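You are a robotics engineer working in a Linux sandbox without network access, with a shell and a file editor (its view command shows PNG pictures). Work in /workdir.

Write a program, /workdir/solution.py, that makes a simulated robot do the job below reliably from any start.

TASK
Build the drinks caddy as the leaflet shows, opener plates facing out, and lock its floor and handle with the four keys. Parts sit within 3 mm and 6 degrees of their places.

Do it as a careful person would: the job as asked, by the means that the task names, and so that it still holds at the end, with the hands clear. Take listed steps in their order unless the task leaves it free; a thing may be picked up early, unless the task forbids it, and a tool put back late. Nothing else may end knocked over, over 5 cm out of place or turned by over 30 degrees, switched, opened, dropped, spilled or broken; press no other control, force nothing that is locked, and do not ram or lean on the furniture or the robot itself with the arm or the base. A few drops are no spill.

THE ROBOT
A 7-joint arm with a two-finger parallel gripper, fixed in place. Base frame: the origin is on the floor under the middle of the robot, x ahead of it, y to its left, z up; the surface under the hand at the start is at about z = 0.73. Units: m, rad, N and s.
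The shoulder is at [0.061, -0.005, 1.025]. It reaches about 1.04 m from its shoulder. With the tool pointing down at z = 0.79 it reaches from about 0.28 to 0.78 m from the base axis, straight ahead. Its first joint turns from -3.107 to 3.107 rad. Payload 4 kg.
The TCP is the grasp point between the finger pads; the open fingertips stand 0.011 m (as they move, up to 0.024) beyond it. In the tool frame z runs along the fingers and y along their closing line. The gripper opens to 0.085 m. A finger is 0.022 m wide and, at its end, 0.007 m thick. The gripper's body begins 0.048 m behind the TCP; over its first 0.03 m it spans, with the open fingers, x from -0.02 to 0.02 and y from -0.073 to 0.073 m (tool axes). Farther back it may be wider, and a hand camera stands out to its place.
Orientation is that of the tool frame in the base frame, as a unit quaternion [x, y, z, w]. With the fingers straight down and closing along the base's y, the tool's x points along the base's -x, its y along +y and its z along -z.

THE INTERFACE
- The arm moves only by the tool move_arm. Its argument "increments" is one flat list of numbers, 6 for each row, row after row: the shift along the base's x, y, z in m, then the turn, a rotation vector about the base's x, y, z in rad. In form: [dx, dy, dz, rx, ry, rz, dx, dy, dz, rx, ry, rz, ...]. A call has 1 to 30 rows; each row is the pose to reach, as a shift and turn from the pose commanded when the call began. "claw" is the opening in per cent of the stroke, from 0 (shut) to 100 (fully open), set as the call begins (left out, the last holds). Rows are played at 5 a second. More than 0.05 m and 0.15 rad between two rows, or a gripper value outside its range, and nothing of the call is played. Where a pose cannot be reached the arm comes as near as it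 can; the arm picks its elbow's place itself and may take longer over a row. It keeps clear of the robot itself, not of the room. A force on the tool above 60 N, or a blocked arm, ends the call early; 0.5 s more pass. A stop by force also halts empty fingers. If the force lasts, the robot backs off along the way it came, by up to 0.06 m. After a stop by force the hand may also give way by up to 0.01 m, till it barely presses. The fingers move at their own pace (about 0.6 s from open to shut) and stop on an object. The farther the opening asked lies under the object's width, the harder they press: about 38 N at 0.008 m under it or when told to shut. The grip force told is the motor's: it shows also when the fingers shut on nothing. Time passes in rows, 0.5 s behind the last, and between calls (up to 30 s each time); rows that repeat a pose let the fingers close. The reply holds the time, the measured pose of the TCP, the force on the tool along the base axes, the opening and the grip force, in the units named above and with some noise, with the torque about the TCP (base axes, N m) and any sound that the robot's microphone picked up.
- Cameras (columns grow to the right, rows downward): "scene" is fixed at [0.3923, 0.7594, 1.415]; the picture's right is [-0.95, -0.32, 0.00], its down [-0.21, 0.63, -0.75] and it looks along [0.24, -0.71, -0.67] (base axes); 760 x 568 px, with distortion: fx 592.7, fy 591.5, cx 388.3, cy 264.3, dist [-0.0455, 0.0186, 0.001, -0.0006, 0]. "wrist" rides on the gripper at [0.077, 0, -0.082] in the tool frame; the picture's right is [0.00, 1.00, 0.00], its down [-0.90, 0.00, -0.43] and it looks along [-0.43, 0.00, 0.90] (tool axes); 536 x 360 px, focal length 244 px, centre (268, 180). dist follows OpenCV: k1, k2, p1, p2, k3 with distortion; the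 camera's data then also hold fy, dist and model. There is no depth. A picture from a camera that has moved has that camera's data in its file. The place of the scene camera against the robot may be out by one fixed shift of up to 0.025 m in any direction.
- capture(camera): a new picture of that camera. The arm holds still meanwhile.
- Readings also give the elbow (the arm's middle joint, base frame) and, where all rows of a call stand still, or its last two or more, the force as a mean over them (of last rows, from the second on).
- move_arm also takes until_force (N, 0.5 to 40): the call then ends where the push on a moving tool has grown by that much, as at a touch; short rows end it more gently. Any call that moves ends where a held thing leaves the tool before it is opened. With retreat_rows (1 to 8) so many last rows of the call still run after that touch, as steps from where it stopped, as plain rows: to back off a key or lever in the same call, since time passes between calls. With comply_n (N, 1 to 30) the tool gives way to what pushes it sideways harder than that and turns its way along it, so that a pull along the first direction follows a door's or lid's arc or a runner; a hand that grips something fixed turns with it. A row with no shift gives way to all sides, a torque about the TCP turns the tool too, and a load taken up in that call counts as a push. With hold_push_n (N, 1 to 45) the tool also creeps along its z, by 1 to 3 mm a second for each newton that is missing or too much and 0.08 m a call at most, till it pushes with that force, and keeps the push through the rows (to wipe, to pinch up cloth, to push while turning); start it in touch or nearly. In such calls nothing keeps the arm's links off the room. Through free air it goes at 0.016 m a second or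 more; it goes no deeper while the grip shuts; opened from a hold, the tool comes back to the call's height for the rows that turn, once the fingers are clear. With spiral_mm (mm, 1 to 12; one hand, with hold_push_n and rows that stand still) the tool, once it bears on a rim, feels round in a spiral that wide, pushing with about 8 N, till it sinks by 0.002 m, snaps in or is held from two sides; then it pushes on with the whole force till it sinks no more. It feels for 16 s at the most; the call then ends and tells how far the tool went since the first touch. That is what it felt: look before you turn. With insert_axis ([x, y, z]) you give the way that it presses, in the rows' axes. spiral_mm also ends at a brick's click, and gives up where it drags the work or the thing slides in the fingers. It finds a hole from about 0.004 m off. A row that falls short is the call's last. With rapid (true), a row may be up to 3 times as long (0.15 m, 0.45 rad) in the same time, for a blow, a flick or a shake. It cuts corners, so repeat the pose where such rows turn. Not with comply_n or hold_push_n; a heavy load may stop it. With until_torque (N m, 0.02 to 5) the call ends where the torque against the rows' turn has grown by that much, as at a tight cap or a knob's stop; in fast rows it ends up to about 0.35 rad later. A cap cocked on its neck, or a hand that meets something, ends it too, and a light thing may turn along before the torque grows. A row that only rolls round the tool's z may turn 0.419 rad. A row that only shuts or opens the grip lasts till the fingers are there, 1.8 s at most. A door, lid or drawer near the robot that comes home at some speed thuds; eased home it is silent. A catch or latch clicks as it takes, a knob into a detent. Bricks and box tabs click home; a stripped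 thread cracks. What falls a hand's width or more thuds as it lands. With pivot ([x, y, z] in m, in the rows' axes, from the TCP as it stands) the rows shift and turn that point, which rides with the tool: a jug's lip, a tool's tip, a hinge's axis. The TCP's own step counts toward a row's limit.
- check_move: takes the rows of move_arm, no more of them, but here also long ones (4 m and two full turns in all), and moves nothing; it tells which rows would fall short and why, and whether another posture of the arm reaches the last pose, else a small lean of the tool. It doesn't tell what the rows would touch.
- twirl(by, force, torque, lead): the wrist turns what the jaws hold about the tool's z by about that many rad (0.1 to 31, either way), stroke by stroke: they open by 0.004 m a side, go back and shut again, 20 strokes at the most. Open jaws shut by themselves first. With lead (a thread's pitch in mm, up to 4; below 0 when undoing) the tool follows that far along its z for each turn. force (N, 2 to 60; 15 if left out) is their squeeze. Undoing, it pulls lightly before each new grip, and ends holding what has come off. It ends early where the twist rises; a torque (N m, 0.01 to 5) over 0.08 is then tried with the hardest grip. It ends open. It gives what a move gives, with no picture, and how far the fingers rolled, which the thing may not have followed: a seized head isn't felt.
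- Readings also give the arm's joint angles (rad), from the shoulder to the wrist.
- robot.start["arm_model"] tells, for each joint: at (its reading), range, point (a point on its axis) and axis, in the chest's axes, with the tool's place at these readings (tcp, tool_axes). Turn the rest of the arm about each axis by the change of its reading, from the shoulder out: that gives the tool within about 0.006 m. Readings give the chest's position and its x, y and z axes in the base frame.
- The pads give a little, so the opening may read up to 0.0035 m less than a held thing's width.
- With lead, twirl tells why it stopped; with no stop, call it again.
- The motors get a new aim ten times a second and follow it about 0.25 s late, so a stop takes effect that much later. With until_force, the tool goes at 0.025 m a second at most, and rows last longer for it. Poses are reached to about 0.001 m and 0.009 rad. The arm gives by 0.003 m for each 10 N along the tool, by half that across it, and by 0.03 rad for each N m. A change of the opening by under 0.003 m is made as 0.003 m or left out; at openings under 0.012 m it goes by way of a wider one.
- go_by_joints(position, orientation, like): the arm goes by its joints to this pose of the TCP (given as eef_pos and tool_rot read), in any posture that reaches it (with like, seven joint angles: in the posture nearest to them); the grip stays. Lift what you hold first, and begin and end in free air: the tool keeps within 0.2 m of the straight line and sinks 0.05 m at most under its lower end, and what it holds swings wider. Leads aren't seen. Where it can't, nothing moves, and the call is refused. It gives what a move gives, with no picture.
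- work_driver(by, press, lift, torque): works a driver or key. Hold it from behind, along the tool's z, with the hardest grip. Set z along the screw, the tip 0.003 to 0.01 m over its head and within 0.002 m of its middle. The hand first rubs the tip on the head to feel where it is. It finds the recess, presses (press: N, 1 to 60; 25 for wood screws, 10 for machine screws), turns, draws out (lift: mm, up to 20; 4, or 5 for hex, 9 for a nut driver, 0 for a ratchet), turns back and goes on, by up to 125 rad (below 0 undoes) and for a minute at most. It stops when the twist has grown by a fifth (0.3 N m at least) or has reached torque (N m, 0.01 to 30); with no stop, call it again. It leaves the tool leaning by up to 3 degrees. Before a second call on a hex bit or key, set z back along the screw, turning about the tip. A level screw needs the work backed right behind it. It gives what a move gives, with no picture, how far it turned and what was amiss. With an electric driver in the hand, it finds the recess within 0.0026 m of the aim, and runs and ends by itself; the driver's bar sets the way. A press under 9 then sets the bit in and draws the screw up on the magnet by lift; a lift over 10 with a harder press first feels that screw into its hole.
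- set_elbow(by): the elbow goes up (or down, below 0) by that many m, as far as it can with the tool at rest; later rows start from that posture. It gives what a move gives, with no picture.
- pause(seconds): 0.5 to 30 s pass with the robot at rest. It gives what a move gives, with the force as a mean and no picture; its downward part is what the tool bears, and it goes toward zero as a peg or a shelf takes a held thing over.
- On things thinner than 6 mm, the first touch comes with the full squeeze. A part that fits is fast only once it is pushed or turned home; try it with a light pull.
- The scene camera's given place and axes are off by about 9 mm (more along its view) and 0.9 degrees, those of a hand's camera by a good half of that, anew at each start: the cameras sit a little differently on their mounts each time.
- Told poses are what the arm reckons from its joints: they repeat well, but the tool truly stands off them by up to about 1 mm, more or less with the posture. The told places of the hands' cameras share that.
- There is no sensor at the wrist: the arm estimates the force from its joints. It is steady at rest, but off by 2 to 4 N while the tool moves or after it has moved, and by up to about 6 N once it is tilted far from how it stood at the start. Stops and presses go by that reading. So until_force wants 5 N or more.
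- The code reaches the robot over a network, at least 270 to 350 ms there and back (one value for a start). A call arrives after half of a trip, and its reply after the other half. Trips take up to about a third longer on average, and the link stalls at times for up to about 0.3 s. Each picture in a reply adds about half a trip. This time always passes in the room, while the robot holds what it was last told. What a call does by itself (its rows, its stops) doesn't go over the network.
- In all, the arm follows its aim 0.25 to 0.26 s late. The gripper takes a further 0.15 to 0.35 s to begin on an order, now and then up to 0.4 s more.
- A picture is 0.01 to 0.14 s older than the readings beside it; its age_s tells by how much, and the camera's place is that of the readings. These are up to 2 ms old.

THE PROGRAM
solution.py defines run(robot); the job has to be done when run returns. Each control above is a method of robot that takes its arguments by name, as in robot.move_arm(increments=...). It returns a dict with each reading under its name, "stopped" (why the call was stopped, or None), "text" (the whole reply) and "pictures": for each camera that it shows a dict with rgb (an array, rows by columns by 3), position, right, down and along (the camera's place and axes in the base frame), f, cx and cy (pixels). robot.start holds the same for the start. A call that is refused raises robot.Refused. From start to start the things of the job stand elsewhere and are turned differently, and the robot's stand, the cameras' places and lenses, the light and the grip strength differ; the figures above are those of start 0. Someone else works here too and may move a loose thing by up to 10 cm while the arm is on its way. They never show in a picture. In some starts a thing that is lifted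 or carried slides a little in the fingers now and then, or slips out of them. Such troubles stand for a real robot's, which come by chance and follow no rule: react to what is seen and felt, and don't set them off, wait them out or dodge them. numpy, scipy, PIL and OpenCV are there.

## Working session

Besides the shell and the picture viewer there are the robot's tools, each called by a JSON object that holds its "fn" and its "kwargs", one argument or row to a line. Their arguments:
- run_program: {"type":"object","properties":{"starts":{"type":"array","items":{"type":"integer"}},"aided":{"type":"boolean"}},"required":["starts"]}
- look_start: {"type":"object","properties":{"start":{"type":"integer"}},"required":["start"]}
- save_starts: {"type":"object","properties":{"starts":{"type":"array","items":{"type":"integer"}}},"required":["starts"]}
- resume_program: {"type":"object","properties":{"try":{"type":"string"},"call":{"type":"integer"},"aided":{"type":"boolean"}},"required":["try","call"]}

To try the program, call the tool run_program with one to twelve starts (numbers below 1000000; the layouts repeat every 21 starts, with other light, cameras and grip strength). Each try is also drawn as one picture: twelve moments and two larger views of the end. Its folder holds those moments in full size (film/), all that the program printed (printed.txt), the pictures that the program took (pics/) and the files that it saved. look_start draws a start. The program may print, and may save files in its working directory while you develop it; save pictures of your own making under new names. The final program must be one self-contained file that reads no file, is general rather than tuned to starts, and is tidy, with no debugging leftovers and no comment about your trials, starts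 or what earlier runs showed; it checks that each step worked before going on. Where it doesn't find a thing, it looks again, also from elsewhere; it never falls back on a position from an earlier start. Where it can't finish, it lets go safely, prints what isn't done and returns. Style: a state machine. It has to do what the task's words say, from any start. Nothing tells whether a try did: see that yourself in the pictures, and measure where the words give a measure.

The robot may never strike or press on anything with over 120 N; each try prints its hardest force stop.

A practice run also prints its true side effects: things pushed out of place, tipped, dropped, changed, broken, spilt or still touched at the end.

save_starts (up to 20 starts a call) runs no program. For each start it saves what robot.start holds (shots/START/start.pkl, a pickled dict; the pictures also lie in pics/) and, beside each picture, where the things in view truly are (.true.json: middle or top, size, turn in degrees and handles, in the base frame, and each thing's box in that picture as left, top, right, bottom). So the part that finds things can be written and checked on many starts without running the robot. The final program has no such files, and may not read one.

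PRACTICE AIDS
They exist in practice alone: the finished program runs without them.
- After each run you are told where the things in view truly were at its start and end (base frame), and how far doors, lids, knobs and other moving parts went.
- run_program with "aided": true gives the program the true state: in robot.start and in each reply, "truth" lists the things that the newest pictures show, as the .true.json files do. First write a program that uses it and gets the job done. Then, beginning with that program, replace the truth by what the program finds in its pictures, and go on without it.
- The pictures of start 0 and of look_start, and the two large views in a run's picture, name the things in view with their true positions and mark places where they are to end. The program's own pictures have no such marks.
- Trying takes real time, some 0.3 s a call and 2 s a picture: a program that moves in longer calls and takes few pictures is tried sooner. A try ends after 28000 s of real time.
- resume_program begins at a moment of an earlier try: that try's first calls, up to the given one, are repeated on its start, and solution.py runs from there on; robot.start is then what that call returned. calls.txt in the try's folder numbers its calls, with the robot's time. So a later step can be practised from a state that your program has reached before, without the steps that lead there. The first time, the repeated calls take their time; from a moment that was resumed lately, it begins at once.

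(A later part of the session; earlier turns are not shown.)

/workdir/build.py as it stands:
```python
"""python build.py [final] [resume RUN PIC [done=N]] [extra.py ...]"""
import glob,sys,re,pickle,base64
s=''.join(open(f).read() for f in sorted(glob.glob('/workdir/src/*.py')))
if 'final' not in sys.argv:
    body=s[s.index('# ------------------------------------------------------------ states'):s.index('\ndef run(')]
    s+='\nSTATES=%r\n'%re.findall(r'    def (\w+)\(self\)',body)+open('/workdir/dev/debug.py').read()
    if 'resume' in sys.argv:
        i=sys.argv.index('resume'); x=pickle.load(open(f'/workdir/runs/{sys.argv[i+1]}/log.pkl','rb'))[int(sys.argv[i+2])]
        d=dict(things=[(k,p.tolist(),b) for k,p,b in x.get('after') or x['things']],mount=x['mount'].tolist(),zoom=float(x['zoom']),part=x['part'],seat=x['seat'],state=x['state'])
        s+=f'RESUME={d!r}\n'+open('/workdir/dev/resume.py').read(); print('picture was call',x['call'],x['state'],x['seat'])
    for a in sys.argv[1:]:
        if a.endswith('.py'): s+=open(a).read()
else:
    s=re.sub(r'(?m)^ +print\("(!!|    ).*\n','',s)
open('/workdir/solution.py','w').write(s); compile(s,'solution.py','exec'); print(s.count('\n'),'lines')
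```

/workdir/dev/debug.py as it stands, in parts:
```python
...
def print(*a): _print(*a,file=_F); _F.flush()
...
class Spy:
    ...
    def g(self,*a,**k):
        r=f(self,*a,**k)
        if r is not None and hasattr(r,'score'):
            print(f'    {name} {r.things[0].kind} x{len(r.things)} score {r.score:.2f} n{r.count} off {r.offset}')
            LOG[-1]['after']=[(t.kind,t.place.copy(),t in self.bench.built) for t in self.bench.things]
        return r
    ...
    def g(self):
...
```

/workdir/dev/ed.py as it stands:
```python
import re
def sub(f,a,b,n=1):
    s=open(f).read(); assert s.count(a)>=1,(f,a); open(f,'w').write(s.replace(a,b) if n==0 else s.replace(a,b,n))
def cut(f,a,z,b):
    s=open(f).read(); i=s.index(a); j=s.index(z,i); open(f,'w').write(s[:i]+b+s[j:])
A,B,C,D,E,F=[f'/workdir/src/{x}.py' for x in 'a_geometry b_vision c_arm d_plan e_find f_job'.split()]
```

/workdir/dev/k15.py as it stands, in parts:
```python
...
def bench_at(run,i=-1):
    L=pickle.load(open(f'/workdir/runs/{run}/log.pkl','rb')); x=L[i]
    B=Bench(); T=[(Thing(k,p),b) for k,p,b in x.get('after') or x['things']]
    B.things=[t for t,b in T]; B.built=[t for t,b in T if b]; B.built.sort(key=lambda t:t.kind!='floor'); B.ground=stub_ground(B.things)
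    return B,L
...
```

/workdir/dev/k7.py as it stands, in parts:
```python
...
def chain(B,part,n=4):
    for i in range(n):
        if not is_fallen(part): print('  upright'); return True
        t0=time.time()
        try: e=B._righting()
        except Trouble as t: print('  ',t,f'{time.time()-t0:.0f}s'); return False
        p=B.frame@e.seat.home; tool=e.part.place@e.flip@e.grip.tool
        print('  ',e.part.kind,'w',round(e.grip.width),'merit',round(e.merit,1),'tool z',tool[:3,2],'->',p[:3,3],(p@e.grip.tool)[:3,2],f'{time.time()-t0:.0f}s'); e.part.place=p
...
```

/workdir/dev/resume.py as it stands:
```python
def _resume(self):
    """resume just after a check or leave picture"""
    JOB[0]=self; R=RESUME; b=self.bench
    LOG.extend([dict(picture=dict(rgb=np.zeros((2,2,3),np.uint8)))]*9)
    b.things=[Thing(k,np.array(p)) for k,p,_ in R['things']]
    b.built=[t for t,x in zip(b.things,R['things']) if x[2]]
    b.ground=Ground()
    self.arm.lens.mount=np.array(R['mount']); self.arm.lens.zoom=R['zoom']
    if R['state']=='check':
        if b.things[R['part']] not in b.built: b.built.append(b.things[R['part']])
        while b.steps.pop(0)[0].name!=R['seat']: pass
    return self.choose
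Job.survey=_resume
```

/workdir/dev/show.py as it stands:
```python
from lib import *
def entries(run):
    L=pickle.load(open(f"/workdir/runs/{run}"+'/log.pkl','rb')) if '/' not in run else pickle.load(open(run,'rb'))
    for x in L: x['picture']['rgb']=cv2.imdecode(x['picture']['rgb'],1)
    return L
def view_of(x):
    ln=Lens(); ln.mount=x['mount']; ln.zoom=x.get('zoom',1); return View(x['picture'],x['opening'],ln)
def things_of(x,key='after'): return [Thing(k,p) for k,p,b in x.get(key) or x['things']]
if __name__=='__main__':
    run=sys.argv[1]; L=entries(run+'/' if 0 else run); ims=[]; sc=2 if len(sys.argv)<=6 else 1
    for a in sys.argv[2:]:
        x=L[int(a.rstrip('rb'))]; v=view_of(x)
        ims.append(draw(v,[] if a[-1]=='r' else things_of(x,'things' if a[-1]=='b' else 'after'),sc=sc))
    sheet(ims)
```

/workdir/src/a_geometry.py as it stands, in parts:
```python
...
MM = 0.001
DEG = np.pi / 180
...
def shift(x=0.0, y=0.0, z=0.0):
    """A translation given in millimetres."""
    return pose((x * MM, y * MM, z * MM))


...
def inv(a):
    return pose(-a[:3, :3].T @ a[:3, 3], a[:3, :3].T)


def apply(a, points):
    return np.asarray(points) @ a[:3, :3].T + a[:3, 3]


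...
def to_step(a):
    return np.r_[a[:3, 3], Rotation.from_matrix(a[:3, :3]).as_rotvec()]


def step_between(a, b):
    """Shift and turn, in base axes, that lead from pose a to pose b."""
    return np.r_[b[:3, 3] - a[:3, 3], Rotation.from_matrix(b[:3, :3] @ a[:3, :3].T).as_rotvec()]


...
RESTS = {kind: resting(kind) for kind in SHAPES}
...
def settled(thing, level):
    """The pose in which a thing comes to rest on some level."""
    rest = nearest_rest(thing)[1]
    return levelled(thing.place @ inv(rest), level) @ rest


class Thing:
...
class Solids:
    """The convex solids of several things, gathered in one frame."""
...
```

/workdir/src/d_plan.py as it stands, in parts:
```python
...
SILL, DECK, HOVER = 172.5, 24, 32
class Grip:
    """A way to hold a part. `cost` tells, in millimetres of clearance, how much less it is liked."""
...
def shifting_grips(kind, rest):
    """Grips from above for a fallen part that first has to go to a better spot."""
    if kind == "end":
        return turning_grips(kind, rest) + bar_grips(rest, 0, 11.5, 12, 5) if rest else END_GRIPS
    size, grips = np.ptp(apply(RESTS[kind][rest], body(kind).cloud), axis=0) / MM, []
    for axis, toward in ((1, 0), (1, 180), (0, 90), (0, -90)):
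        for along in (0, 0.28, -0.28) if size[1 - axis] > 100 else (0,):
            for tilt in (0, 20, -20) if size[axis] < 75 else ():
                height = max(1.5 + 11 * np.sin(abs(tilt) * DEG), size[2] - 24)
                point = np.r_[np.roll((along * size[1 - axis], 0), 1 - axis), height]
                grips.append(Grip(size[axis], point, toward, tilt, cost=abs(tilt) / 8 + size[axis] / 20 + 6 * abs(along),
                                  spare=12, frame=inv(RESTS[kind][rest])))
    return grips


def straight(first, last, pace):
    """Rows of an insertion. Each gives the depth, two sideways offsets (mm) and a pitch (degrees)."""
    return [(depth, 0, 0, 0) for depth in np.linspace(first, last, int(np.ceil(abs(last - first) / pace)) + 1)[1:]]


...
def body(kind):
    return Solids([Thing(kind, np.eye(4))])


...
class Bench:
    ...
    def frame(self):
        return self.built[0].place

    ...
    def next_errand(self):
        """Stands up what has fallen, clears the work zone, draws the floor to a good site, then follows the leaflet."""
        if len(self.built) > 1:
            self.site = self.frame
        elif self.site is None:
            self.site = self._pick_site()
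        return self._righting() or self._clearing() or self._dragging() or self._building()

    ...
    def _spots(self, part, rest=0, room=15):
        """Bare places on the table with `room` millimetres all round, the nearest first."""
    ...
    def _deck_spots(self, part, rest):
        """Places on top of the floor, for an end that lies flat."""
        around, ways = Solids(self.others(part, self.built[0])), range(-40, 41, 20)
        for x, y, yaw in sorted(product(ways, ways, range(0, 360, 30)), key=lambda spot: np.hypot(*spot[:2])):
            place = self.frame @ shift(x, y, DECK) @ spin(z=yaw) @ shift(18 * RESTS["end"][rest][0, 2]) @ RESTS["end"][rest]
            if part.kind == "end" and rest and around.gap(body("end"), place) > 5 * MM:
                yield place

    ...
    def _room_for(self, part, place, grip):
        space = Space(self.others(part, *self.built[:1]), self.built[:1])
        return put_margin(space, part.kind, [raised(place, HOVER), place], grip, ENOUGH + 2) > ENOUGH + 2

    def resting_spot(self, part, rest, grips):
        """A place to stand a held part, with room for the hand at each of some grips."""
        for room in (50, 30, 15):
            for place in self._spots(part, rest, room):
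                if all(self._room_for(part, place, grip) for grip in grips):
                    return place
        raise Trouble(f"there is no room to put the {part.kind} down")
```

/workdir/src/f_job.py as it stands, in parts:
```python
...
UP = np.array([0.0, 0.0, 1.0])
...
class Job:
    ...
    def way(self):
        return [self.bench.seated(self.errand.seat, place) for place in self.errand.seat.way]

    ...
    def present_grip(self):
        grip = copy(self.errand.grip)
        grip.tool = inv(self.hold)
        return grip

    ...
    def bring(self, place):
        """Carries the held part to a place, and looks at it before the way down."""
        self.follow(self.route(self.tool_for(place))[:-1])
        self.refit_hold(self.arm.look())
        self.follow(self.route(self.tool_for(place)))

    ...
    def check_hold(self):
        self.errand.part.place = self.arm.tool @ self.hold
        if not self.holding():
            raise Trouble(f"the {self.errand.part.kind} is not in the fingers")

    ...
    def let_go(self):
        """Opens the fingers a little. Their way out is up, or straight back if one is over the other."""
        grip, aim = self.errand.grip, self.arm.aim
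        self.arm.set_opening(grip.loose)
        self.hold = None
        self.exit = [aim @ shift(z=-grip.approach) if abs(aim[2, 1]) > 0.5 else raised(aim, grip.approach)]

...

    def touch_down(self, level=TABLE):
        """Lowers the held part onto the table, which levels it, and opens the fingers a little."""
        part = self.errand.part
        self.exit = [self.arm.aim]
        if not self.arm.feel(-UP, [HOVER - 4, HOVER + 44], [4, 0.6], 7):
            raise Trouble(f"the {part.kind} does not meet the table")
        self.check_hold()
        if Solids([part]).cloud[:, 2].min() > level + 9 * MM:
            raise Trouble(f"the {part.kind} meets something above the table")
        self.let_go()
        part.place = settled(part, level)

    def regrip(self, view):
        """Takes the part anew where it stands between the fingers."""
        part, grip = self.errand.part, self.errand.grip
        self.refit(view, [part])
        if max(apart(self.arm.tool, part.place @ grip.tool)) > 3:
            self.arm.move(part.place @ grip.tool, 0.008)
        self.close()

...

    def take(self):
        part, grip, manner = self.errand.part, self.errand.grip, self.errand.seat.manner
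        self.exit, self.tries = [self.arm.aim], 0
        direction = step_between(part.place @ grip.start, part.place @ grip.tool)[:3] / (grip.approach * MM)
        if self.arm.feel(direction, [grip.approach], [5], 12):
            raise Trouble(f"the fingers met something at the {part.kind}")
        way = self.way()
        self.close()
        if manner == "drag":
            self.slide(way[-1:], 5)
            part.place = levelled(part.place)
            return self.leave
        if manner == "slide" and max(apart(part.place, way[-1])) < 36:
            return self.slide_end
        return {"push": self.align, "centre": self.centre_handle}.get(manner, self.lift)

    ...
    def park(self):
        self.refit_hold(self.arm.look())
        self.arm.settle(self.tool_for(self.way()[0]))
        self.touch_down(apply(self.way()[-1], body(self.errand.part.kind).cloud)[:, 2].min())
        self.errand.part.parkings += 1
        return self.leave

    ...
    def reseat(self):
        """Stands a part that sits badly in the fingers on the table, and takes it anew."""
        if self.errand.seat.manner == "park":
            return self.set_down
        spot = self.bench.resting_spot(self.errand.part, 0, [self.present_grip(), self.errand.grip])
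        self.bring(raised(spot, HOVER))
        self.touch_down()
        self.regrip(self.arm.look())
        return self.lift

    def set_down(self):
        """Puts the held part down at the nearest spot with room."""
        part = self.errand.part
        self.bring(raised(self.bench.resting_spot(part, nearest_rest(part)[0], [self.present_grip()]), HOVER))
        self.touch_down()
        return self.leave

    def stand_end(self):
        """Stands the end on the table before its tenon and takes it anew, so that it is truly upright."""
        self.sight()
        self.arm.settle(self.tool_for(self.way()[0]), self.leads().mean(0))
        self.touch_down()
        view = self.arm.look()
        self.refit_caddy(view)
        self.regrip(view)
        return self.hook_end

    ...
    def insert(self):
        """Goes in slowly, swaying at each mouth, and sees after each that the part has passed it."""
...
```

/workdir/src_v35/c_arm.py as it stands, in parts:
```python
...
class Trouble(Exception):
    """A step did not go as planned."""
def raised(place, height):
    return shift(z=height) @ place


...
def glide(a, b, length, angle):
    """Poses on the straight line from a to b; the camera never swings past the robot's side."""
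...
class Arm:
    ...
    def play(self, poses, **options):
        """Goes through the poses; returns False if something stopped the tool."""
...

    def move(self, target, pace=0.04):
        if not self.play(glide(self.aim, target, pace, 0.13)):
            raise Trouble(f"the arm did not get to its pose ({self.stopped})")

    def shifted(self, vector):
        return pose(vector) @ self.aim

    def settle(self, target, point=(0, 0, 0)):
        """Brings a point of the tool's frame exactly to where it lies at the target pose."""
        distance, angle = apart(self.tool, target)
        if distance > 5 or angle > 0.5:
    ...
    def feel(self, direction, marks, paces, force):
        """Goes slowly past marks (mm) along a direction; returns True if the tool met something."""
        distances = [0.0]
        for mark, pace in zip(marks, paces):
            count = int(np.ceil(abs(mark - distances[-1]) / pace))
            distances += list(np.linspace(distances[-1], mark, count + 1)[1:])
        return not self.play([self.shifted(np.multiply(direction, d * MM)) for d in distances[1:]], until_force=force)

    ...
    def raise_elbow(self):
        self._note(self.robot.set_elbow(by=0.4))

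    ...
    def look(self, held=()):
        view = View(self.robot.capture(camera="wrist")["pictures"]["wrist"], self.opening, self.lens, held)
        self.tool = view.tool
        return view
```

```bash
cd /workdir && sed -n 573,660p runs/036_start348/dbg.txt | tr -s ' ' | sed 's/\[ /[/g; s/ R\[[^]]*\]//; s/ T\[[^]]*\]//' | cut -c1-175; grep -l "== end's spot" runs/0{24,28,30,34,35,36}*/dbg.txt
```

```text
== end's spot on the table: end at [0.549, 0.075, 0.766] merit 7.9 grip [-16.82 0. 201.85] z [1. -0. -0.]
 [261] 521s move 1 [0. 0. 0. 0. 0. 0.] c32 -> [0.4885, 0.0035, 0.8525] F[1.2, -1.4, 1.4] w26.8 el1.25 q[-1. 1. -1.4] 
 [262] 524s move 6 [228.7 -40.09 -0.49 -12.07 8.95 6.42] -> [0.717, -0.0374, 0.8527] F[0.8, 1.2, -3.7] w26.8 el1.17 q[-0.4 1.2 -1.2] 
 [263] 526s move 1 [0.17 0.1 -30.11 -0.06 0.04 -0.02] -> [0.7182, -0.0368, 0.8215] F[-0.1, -0.6, -0.9] w26.8 el1.15 q[-0.4 1.3 -1.2] 
 [264] picture 74
 refit end x1 score 0.93 n289 off [-0.13 0.06 -1.9 0.04 0.01 0.02]
 [265] 527s move 1 [-0.24 0.07 0.25 0. 0. 0. ] -> [0.7167, -0.0369, 0.8222] F[1.2, 0.0, -0.7] w26.8 el1.15 q[-0.4 1.3 -1.2] 
 take
 [266] 530s move 8 [0. 0. -40. 0. 0. 0.] u12 -> [0.7175, -0.0377, 0.7822] F[1.0, -1.2, 0.3] w26.8 el1.13 q[-0.4 1.3 -1.2] 
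 [267] 531s move 1 [0. 0. 0. 0. 0. 0.] c0 -> [0.7175, -0.0375, 0.7822] F[1.3, -1.4, 0.4] w21.1 el1.13 q[-0.4 1.3 -1.2] 
 lift
 [268] 533s move 3 [0. 0. 35. -0. 0. 0.] -> [0.7179, -0.0368, 0.8176] F[2.6, -1.0, -4.4] w21.1 el1.15 q[-0.4 1.3 -1.2] 
 carry
 [269] 535s move 9 [-27.34 1.77 246.49 -0.2 -0.09 0. ] -> [0.6908, -0.0348, 1.0634] F[0.4, -0.3, -4.9] w21.1 el1.25 q[-0.2 1. -1.2] 
 [270] 540s move 13 [-50.94 -100.84 0.13 -34.66 -83.37 17.15] -> [0.6393, -0.1357, 1.064] F[-1.0, -1.4, -5.6] w21.1 el1.12 q[-1.1 1.3 -1.5] 
 [271] picture 75
 slid? 0.54 0.81 [1.91 0.4 1.27 0.14 -1.64 0.17]
 refit_hold end x1 score 0.81 n262 off [1.91 0.4 1.27 0.14 -1.64 0.17]
 [272] 544s move 4 [-1.89 0.87 -100.41 -0.27 0.01 1.73] -> [0.6383, -0.1367, 1.0489] F[-1.1, -3.8, -3.6] w21.1 el0.92 q[-1. 1.8 -1.9] 
!! trouble in carry : the arm did not get to its pose (None)
 recover
 [273] 545s move 1 [0. 0. 0. 0. 0. 0.] c0 -> [0.6383, -0.1367, 1.0492] F[-1.1, -3.7, -3.7] w21.1 el0.92 q[-1. 1.8 -1.9] 
 [274] 546s move 2 [0.42 1.2 13.34 0.13 -0.64 -0.71] -> [0.6386, -0.1354, 1.0631] F[-1.7, -2.0, -6.3] w21.1 el0.93 q[-1. 1.8 -1.9] 
 search
 [275] 547s move 1 [-0.08 0.07 20.6 0.05 0.27 0.09] -> [0.6392, -0.1354, 1.083] F[0.4, -2.5, -8.1] w21.1 el0.95 q[-1. 1.8 -2. ] 
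 [276] 550s move 14 [-13.62 -34.6 0.03 82.43 40.97 -41.18] -> [0.6247, -0.1698, 1.0826] F[1.6, -0.3, -3.6] w21.1 el1.19 q[-0.9 1.2 -2.1] 
 [277] 552s move 2 [0.14 -0.06 -38.53 0.18 0.05 0. ] -> [0.6251, -0.1705, 1.0444] F[0.8, 0.5, -3.2] w21.1 el1.17 q[-1. 1.2 -2. ] 
 [278] picture 76
 [279] 554s move 6 [-179.98 0.15 0. 0.03 0.05 0.01] -> [0.4448, -0.1702, 1.0442] F[1.4, -1.5, -4.1] w21.1 el1.19 q[-1.4 1.2 -2.2] 
 [280] picture 77
 [281] 557s move 8 [140.11 160.06 0.06 0.02 0.01 -0.07] -> [0.5855, -0.0103, 1.0454] F[-0.1, -0.6, -2.8] w21.1 el1.24 q[-0.8 1.1 -1.9] 
 [282] 558s move 1 [-0.1 0.09 -0.3 -0.04 0.01 0.03] -> [0.5857, -0.0104, 1.0446] F[0.0, -0.2, -2.3] w21.1 el1.24 q[-0.8 1.1 -1.9] 
 [283] picture 78
 [284] 560s move 6 [39.84 160.12 0.05 -0.04 0.01 0.03] -> [0.6257, 0.1502, 1.0445] F[1.2, -2.1, -5.8] w21.1 el1.25 q[-0.4 1. -1.7] 
 [285] picture 79
 [286] 563s move 7 [-180.16 -0.06 -0.1 -0.04 0.01 0.03] -> [0.4445, 0.1497, 1.0443] F[2.6, 0.0, -2.2] w21.1 el1.31 q[-0.5 0.8 -2. ] 
 [287] picture 80
 [288] 567s move 11 [-19.8 320.09 0.03 -0.01 0.01 0.03] -> [0.4251, 0.4689, 1.045] F[-0.3, -0.7, -4.9] w21.1 el1.29 q[0.5 0.9 -1.4] 
 [289] 568s move 1 [0.02 0.33 -0.18 -0.07 0.01 -0.02] -> [0.4256, 0.47, 1.0444] F[0.2, -1.3, -4.5] w21.1 el1.29 q[0.5 0.9 -1.4] 
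 [290] picture 81
 [291] 572s move 6 [159.87 -20. 0.22 -0.03 0.01 -0.01] -> [0.5845, 0.4507, 1.0448] F[-0.5, -0.2, -5.4] w21.1 el1.26 q[0.5 1. -1.3] 
 [292] 573s move 1 [0.2 -0.21 -0.26 -0.03 0.01 -0.01] -> [0.5845, 0.4501, 1.0439] F[-0.5, 0.4, -5.1] w21.1 el1.26 q[0.5 1. -1.3] 
 [293] picture 82
 list_things
 stock [('end', 1, [0.593, 0.652, 1.027])]
 reseat
 set_down
!! trouble in set_down : there is no room to put the end down
 recover
 [294] 579s move 1 [0. 0. 0. 0. 0. 0.] c0 -> [0.5845, 0.4502, 1.0438] F[-0.5, 0.5, -5.2] w21.1 el1.26 q[0.5 1. -1.3] 
 search
 [295] 584s move 21 [40.2 -620.03 0.15 -0.03 0.01 -0.01] -> [0.6245, -0.1696, 1.0443] F[1.6, -0.5, -6.5] w21.1 el1.22 q[-1. 1.1 -1.8] 
 [296] picture 83
 [297] 586s move 6 [-179.8 -0.12 0.33 -0.04 -0.03 0.03] -> [0.4446, -0.1694, 1.0446] F[3.1, -1.0, -4.7] w21.1 el1.23 q[-1.5 1.1 -2.1] 
 [298] picture 84
 [299] 590s move 8 [140.17 159.82 0.34 -0.03 0.01 -0.01] -> [0.5859, -0.0106, 1.0446] F[-0.1, 0.5, -5.0] w21.6 el1.28 q[-0.9 0.9 -1.8] 
 [300] picture 85
 [301] 593s move 6 [39.78 160.18 -0.47 0.04 -0.06 -0.03] -> [0.6253, 0.1488, 1.0445] F[1.6, -2.0, -4.3] w21.6 el1.29 q[-0.4 0.9 -1.6] 
 [302] 594s move 1 [-0.04 0.36 -0.03 0.09 -0.06 0.06] -> [0.6246, 0.15, 1.0443] F[1.7, -2.0, -4.8] w21.6 el1.29 q[-0.4 0.9 -1.6] 
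 [303] picture 86
 [304] 597s move 6 [-179.83 0. 0.03 0.01 -0.03 -0.03] -> [0.4459, 0.1499, 1.0441] F[1.0, 0.2, -5.2] w21.6 el1.35 q[-0.6 0.7 -1.9] 
 [305] picture 87
 [306] 601s move 11 [-20.22 320.03 0.14 -0. -0.03 0. ] -> [0.4263, 0.4696, 1.0443] F[0.2, -1.5, -2.9] w21.6 el1.31 q[0.6 0.8 -1.2] 
 [307] 603s move 1 [-0.34 0.12 0.01 0.01 -0.03 -0.03] -> [0.4254, 0.4704, 1.0448] F[0.4, -1.3, -3.5] w21.6 el1.31 q[0.6 0.8 -1.2] 
 [308] picture 88
 [309] 606s move 6 [159.93 -20.12 0.14 -0.03 0.05 -0.01] -> [0.5851, 0.4501, 1.0445] F[-0.8, 0.3, -4.0] w21.6 el1.27 q[0.5 1. -1.2] 
 [310] picture 89
 list_things
 stock [('end', 1, [0.594, 0.652, 1.027])]
 reseat
 set_down
!! trouble in set_down : there is no room to put the end down
 recover
 [311] 612s move 1 [0. 0. 0. 0. 0. 0.] c0 -> [0.5847, 0.45, 1.0448] F[-0.8, 0.7, -3.9] w21.6 el1.27 q[0.5 1. -1.2] 
 search
 [312] 617s move 21 [40.02 -620.03 0.18 0. 0.05 -0. ] -> [0.6247, -0.1698, 1.0447] F[-0.4, 0.4, -3.3] w21.6 el1.26 q[-1.1 1. -1.7] 
 [313] picture 90
 [314] 620s move 6 [-179.86 -0.06 -0.33 -0.03 -0.03 -0.01] -> [0.4444, -0.1702, 1.0445] F[1.1, -0.6, -5.7] w21.6 el1.28 q[-1.6 0.9 -2. ] 
 [315] picture 91
 [316] 623s move 8 [140.23 160.06 0.19 0. -0.03 -0. ] -> [0.5851, -0.0097, 1.0446] F[0.4, -2.6, -4.6] w21.6 el1.32 q[-0.9 0.8 -1.6] 
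 [317] picture 92
 [318] 625s move 6 [40.02 159.91 0.01 -0. -0.03 0. ] -> [0.6124, 0.0954, 1.0444] F[2.5, -0.4, -0.2] w0.0 el1.33 q[-0.6 0.8 -1.5] stopped in row 5: the held thing left the tool
!! trouble in search : the arm did not get to its pose (stopped in row 5: the held thing left the tool; the commanded pose is now the measured one)
 recover
 [319] 626s move 1 [0. 0. 0. 0. 0. 0.] c0 -> [0.6123, 0.0955, 1.0444] F[1.8, -0.4, -1.9] w0.0 el1.33 q[-0.6 0.8 -1.5] 
 [320] 628s move 1 [0. 0. 0. 0. 0. 0.] c32 -> [0.6123, 0.0955, 1.0444] F[1.8, -0.4, -1.8] w26.8 el1.33 q[-0.6 0.8 -1.5] 
 [321] 630s move 5 [0. 0. 40. -0. 0. 0.] -> [0.6124, 0.0957, 1.0849] F[1.5, -0.4, -3.2] w26.8 el1.34 q[-0.6 0.7 -1.5] 
 search
runs/036_start348/dbg.txtgrep: runs/030*/dbg.txt: No such file or directory
```

```bash
cd /workdir && python - <<'EOF'
import sys; sys.path.insert(0,'dev')
from ed import *
cut(D,'    size, grips = np.ptp(apply(RESTS[kind][rest], body(kind).cloud), axis=0) / MM, []','\n\ndef straight(','''    points, grips = apply(RESTS[kind][rest], body(kind).cloud) / MM, []
    size = np.ptp(points, axis=0)
    for axis, toward in ((1, 0), (1, 180), (0, 90), (0, -90)):
        length = size[1 - axis]
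        for along in (0, 0.28 * length, -0.28 * length) if length > 100 else (0, 9, -9, 18, -18):
            spanned, touched = (points[np.abs(points[:, 1 - axis] - along) < half, axis] for half in (12, 7))
            if not len(touched) or np.ptp(touched) < np.ptp(spanned) - 0.5 or np.ptp(touched) > 75:
                continue
            width, centre = np.ptp(touched), (touched.min() + touched.max()) / 2
            for tilt in (0, 20, -20):
                height = max(1.5 + 11 * np.sin(abs(tilt) * DEG), size[2] - 24)
                cost = abs(tilt) / 8 + width / 20 + 6 * abs(along) / length
                grips.append(Grip(width, np.r_[np.roll((along, centre), 1 - axis), height], toward, tilt, cost=cost,
                                  spare=12, frame=inv(RESTS[kind][rest])))
    return grips
''')
cut(D,'    def resting_spot(self','        raise Trouble(f"there is no room to put','''    def resting_spot(self, part, rests, grips):
        """A place to put a held part down in one of some rests, with room for the hand at each of some grips."""
        for rest, room in product(rests, (50, 30, 15)):
            for place in chain(self._spots(part, rest, room), self._deck_spots(part, rest)):
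                if all(self._room_for(part, place, grip) for grip in grips):
                    return place
''')
sub(F,'self.bench.resting_spot(self.errand.part, 0, [self.present_grip(), self.errand.grip])','self.bench.resting_spot(self.errand.part, [0], [self.present_grip(), self.errand.grip])')
cut(F,'    def set_down(self):','    def stand_end','''    def set_down(self):
        """Puts the held part down at the nearest spot with room, if that can be in the rest that it was bound for."""
        part = self.errand.part
        bound = Thing(part.kind, self.way()[-1])
        spot = self.bench.resting_spot(part, sorted(range(len(RESTS[part.kind])), key=partial(lean, bound)), [self.present_grip()])
        self.bring(raised(spot, HOVER))
        self.touch_down(spot)
        return self.leave

''')
cut(F,'    def touch_down(self','    def regrip','''    def touch_down(self, spot):
        """Lowers the held part onto its spot, which levels it, and opens the fingers a little."""
        part = self.errand.part
        level = apply(spot, body(part.kind).cloud)[:, 2].min()
        self.exit = [self.arm.aim]
        if not self.arm.feel(-UP, [HOVER - 4, HOVER + 44], [4, 0.6], 7):
            raise Trouble(f"the {part.kind} does not meet the table")
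        self.check_hold()
        if Solids([part]).cloud[:, 2].min() > level + 9 * MM:
            raise Trouble(f"the {part.kind} meets something above the table")
        self.let_go()
        part.place = settled(part, level)

''')
sub(F,'self.touch_down(apply(self.way()[-1], body(self.errand.part.kind).cloud)[:, 2].min())','self.touch_down(self.way()[-1])')
sub(F,'''        self.bring(raised(spot, HOVER))
        self.touch_down()
''','''        self.bring(raised(spot, HOVER))
        self.touch_down(spot)
''')
sub(F,'''        self.touch_down()
        view = self.arm.look()''','''        self.touch_down(self.way()[1])
        view = self.arm.look()''')
cut(C,'    def move(self, target','    def shifted','''    def move(self, target, pace=0.04):
        """Goes straight to a pose; where the arm falls short by itself, it tries once more with its elbow raised."""
        arrived = self.play(glide(self.aim, target, pace, 0.13))
        if not arrived and not self.stopped:
            self.raise_elbow()
            arrived = self.play(glide(self.aim, target, pace, 0.13))
        if not arrived:
            raise Trouble(f"the arm did not get to its pose ({self.stopped})")

''')
cut(F,'    def take(self):','        way = self.way()\n','''    def take(self):
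        """Goes down over the part; a finger that has to find a narrow gap also tries a little to each side."""
        part, grip, manner = self.errand.part, self.errand.grip, self.errand.seat.manner
        start, self.exit, self.tries = self.arm.aim, [self.arm.aim], 0
        direction = step_between(part.place @ grip.start, part.place @ grip.tool)[:3] / (grip.approach * MM)
        asides = [1.5, -1.5] * (grip.wide - grip.width < 10)
        while self.arm.feel(direction, [grip.approach], [5], 12):
            if not asides:
                grip.cost += 3 * (manner == "park")
                raise Trouble(f"the fingers met something at the {part.kind}")
            self.arm.move(start @ shift(y=asides.pop()), 0.012)
''')
EOF
grep -n "touch_down\|resting_spot" src/*.py; cd dev; cat > k36.py <<'EOF'
from lib import *
for kind in ('key','side','cross divider','short divider','handle'):
    for rest in range(len(RESTS[kind])):
        G=shifting_grips(kind,rest); print(kind,rest,len(G),sorted({(round(g.width,1),round(g.cost,1)) for g in G if abs((RESTS[kind][rest]@g.tool)[2,2])>0.99}))
EOF
python k36.py | sed 's/np.float64//g; s/[()]//g'
```

```text
src/d_plan.py:433:    def resting_spot(self, part, rests, grips):
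src/f_job.py:156:    def touch_down(self, spot):
src/f_job.py:444:        self.touch_down(self.way()[-1])
src/f_job.py:458:        spot = self.bench.resting_spot(self.errand.part, [0], [self.present_grip(), self.errand.grip])
src/f_job.py:460:        self.touch_down(spot)
src/f_job.py:468:        spot = self.bench.resting_spot(part, sorted(range(len(RESTS[part.kind])), key=partial(lean, bound)), [self.present_grip()])
src/f_job.py:470:        self.touch_down(spot)
src/f_job.py:477:        self.touch_down(self.way()[1])
key 0 48 [11.0, 0.6, 11.0, 2.5, 11.0, 4.4, 28.0, 1.4, 28.0, 6.3]
key 1 48 [11.0, 0.6, 11.0, 1.8, 11.0, 3.1, 42.0, 2.1, 42.0, 7.0]
key 2 54 [11.0, 3.1, 20.0, 4.9, 28.0, 1.4, 28.0, 2.7, 28.0, 4.0, 42.0, 2.1, 42.0, 4.0]
key 3 48 [11.0, 0.6, 11.0, 2.5, 11.0, 4.4, 28.0, 1.4, 28.0, 6.3]
side 0 18 [8.0, 0.4, 8.0, 2.1]
side 1 48 [8.0, 0.4, 8.0, 1.1, 8.0, 1.9, 72.0, 3.6, 72.0, 10.4]
side 2 18 [72.0, 3.6, 72.0, 5.3]
side 3 18 [8.0, 0.4, 8.0, 2.1]
cross divider 0 18 [6.0, 0.3, 6.0, 2.0]
cross divider 1 48 [6.0, 0.3, 6.0, 1.4, 6.0, 2.5, 48.0, 2.4, 48.0, 11.4]
cross divider 2 18 [48.0, 2.4, 48.0, 4.1]
cross divider 3 18 [6.0, 0.3, 6.0, 2.0]
short divider 0 18 [6.0, 0.3, 6.0, 2.0]
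short divider 1 48 [6.0, 0.3, 6.0, 1.4, 6.0, 2.5, 48.0, 2.4, 48.0, 11.4]
short divider 2 18 [48.0, 2.4, 48.0, 4.1]
short divider 3 18 [6.0, 0.3, 6.0, 2.0]
handle 0 18 [26.0, 1.3, 26.0, 3.0]
handle 1 48 [18.0, 0.9, 18.0, 3.0, 18.0, 5.1, 26.0, 1.3, 26.0, 4.3]
handle 2 18 [18.0, 0.9, 18.0, 2.6]
```

```bash
cd /workdir/dev && cat > k37.py <<'EOF'
from k15 import *
B,L=bench_at('036_start349'); B.steps=B.steps[-3:]; B.site=B.frame
t0=time.time(); e=B.next_errand(); print(e.seat.name,e.merit,e.grip.width,to_step(e.grip.tool),(B.frame@e.seat.home)[:3,3],time.time()-t0)
EOF
OMP_NUM_THREADS=1 python k37.py; sed -n 1,60p mock.py | head -70
```

```text
key's spot on the table 3.6637920563856246 20.000000000000004 [-0.02 -0.02  0.03  1.21  1.21  1.21] [ 0.58 -0.15  0.74] 0.15192723274230957
"""crude offline stand-in: kinematic arm, flat-shaded renderer, parts stick to the hand"""
import sys,os,pickle,numpy as np,cv2
from scipy.spatial import HalfspaceIntersection, ConvexHull
import lib
from lib import *
COL={'floor':(235,195,140),'end':(150,105,55),'side':(225,185,125),'cross divider':(95,40,35),'short divider':(235,205,150),'handle':(235,210,160),'key':(90,60,50),'rack':(110,90,75),'key block':(120,100,85),'leaflet':(255,250,240),'hand':(35,35,35)}
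def render(cam,things,f=244.1,S=1):
    W,H=536,360; im=np.zeros((H,W,3),np.float32); im[:]=(125,130,135); Z=np.full((H,W),9.,np.float32)
    for t in things:
        M=inv(cam)@t.place; sols=t.shape.solids[:9] if t.kind=='hand' else t.shape.solids
        for planes,pts in sols:
            P=apply(M,pts); 
            if P[:,2].max()<0.01: continue
            u=P[:,:2]/np.maximum(P[:,2:],0.005)*f+(268,180)
            x0,y0=np.clip(np.floor(u.min(0)),0,(W,H)).astype(int); x1,y1=np.clip(np.ceil(u.max(0))+1,0,(W,H)).astype(int)
            if x1<=x0 or y1<=y0: continue
            n=planes[:,:3]@M[:3,:3].T; d=planes[:,3]+n@M[:3,3]
            X,Y=np.meshgrid((np.arange(x0,x1)-268)/f,(np.arange(y0,y1)-180)/f); R=np.stack([X,Y,np.ones_like(X)],-1).astype(np.float32)
            k=R@n.T.astype(np.float32); k[np.abs(k)<1e-9]=1e-9; tt=d.astype(np.float32)/k
            en=np.where(k<0,tt,0); i=en.argmax(-1); en=en.max(-1); le=np.where(k>0,tt,9).min(-1)
            m=(en<le)&(en>0)&(en<Z[y0:y1,x0:x1]); nw=planes[:,:3]@t.place[:3,:3].T
            sh=(0.62+0.38*nw[:,2]+0.13*nw[:,0]+0.07*nw[:,1])[i]
            if t.kind in('floor','handle','key block'):
                L=apply(inv(M),R*en[...,None])/MM
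                for hx in ((-92.5,92.5) if t.kind!='key block' else (-66,-22,22,66)): sh=np.where((abs(L[...,0]-hx)<6.1)&(abs(L[...,1])<6.1),0.15,sh)
            Z[y0:y1,x0:x1][m]=en[m]; im[y0:y1,x0:x1][m]=sh[m][:,None]*((120,125,130) if t.kind=='end' and planes is sols[2][0] else COL[t.kind])
    return np.clip(cv2.GaussianBlur(im,(0,0),0.8)+np.random.randn(H,W,3)*1.5,0,255).astype(np.uint8)
class Mock:
    class Refused(Exception): pass
    def __init__(s,start,events=None):
        V,s.T=load(survey_logs()[start]); s.tool=pose((0.5,0.1,1.02),DOWN); s.w=85.2; s.held=None; s.t=0; s.events=events or (lambda m,n:None); s.n=0
        s.start=s.reply(); s.start['truth']=s.truth(); s.worst=99
    def truth(s):
        nm={'floor':'caddy floor'}; out=[]
        for t in s.T:
            p=t.place@shift(96.5)@spin(z=-90) if t.kind=='leaflet' else t.place
            out.append(dict(name=nm.get(t.kind,t.kind),centre=p[:3,3].round(4).tolist(),yaw=heading(p)/DEG,size=0,tilt=round(np.degrees(np.arccos(min(p[2,2],1)))),foot_top_z=[p[2,3],0]))
        return out
    def reply(s,stop=None):
        s.t+=1.5; s.n+=1; s.events(s,s.n)
        return dict(stopped=stop,text='',time_s=s.t,eef_pos=s.tool[:3,3].round(4).tolist(),tool_rot=Rotation.from_matrix(s.tool[:3,:3]).as_quat().round(3).tolist(),contact_force=[0,0,0],ft_torque=[0,0,0],gripper_width=s.w/1000,gripper_force=0,elbow=[0,0,1.4],pictures={},**{'joint angles':[attitude(s.tool)[1],0,0,0,0,0,0]})
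    def go_by_joints(s,position,orientation,like): s.tool=pose(position,Rotation.from_quat(orientation).as_matrix()); return s.reply()
    def set_elbow(s,by): return s.reply()
    def pause(s,seconds): return s.reply()
    def grip(s,w):
        if s.held and w>s.w:
            p=s.held.place
            if s.held.kind=='short divider' and 0.78<p[2,3]<0.8: p[2,3]=0.778
            if apart(p,settled(s.held,TABLE))[0]<3: s.held.place=settled(s.held,TABLE)
            fl=[t for t in s.T if t.kind=='floor'][0]
            for st in leaflet_steps():
                for se in st:
                    for f in (np.eye(4),HALF_TURN):
                        for f2 in (np.eye(4),HALF_TURN):
                            h=fl.place@f@se.home@f2
                            if se.kind==s.held.kind and max(apart(h,s.held.place))<(1.5 if se.kind=='handle' else 7): s.held.place=h
            s.held=None
        if w<s.w and not s.held:
            for t in s.T:
                ys=np.arange(-s.w/2,s.w/2,0.1); inside=np.zeros(len(ys),bool)
```

```bash
cd /workdir && cp -r src src_v37 && python build.py && cd dev && (OMP_NUM_THREADS=1 timeout 500 python mock.py 15 2>&1 | tail -5)
```

```text
2460 lines
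MOCK hand hits 153 -0.9
MOCK hand hits 177 -0.7
Done: the caddy is built and locked.

mock 15 394 calls 54 s
```

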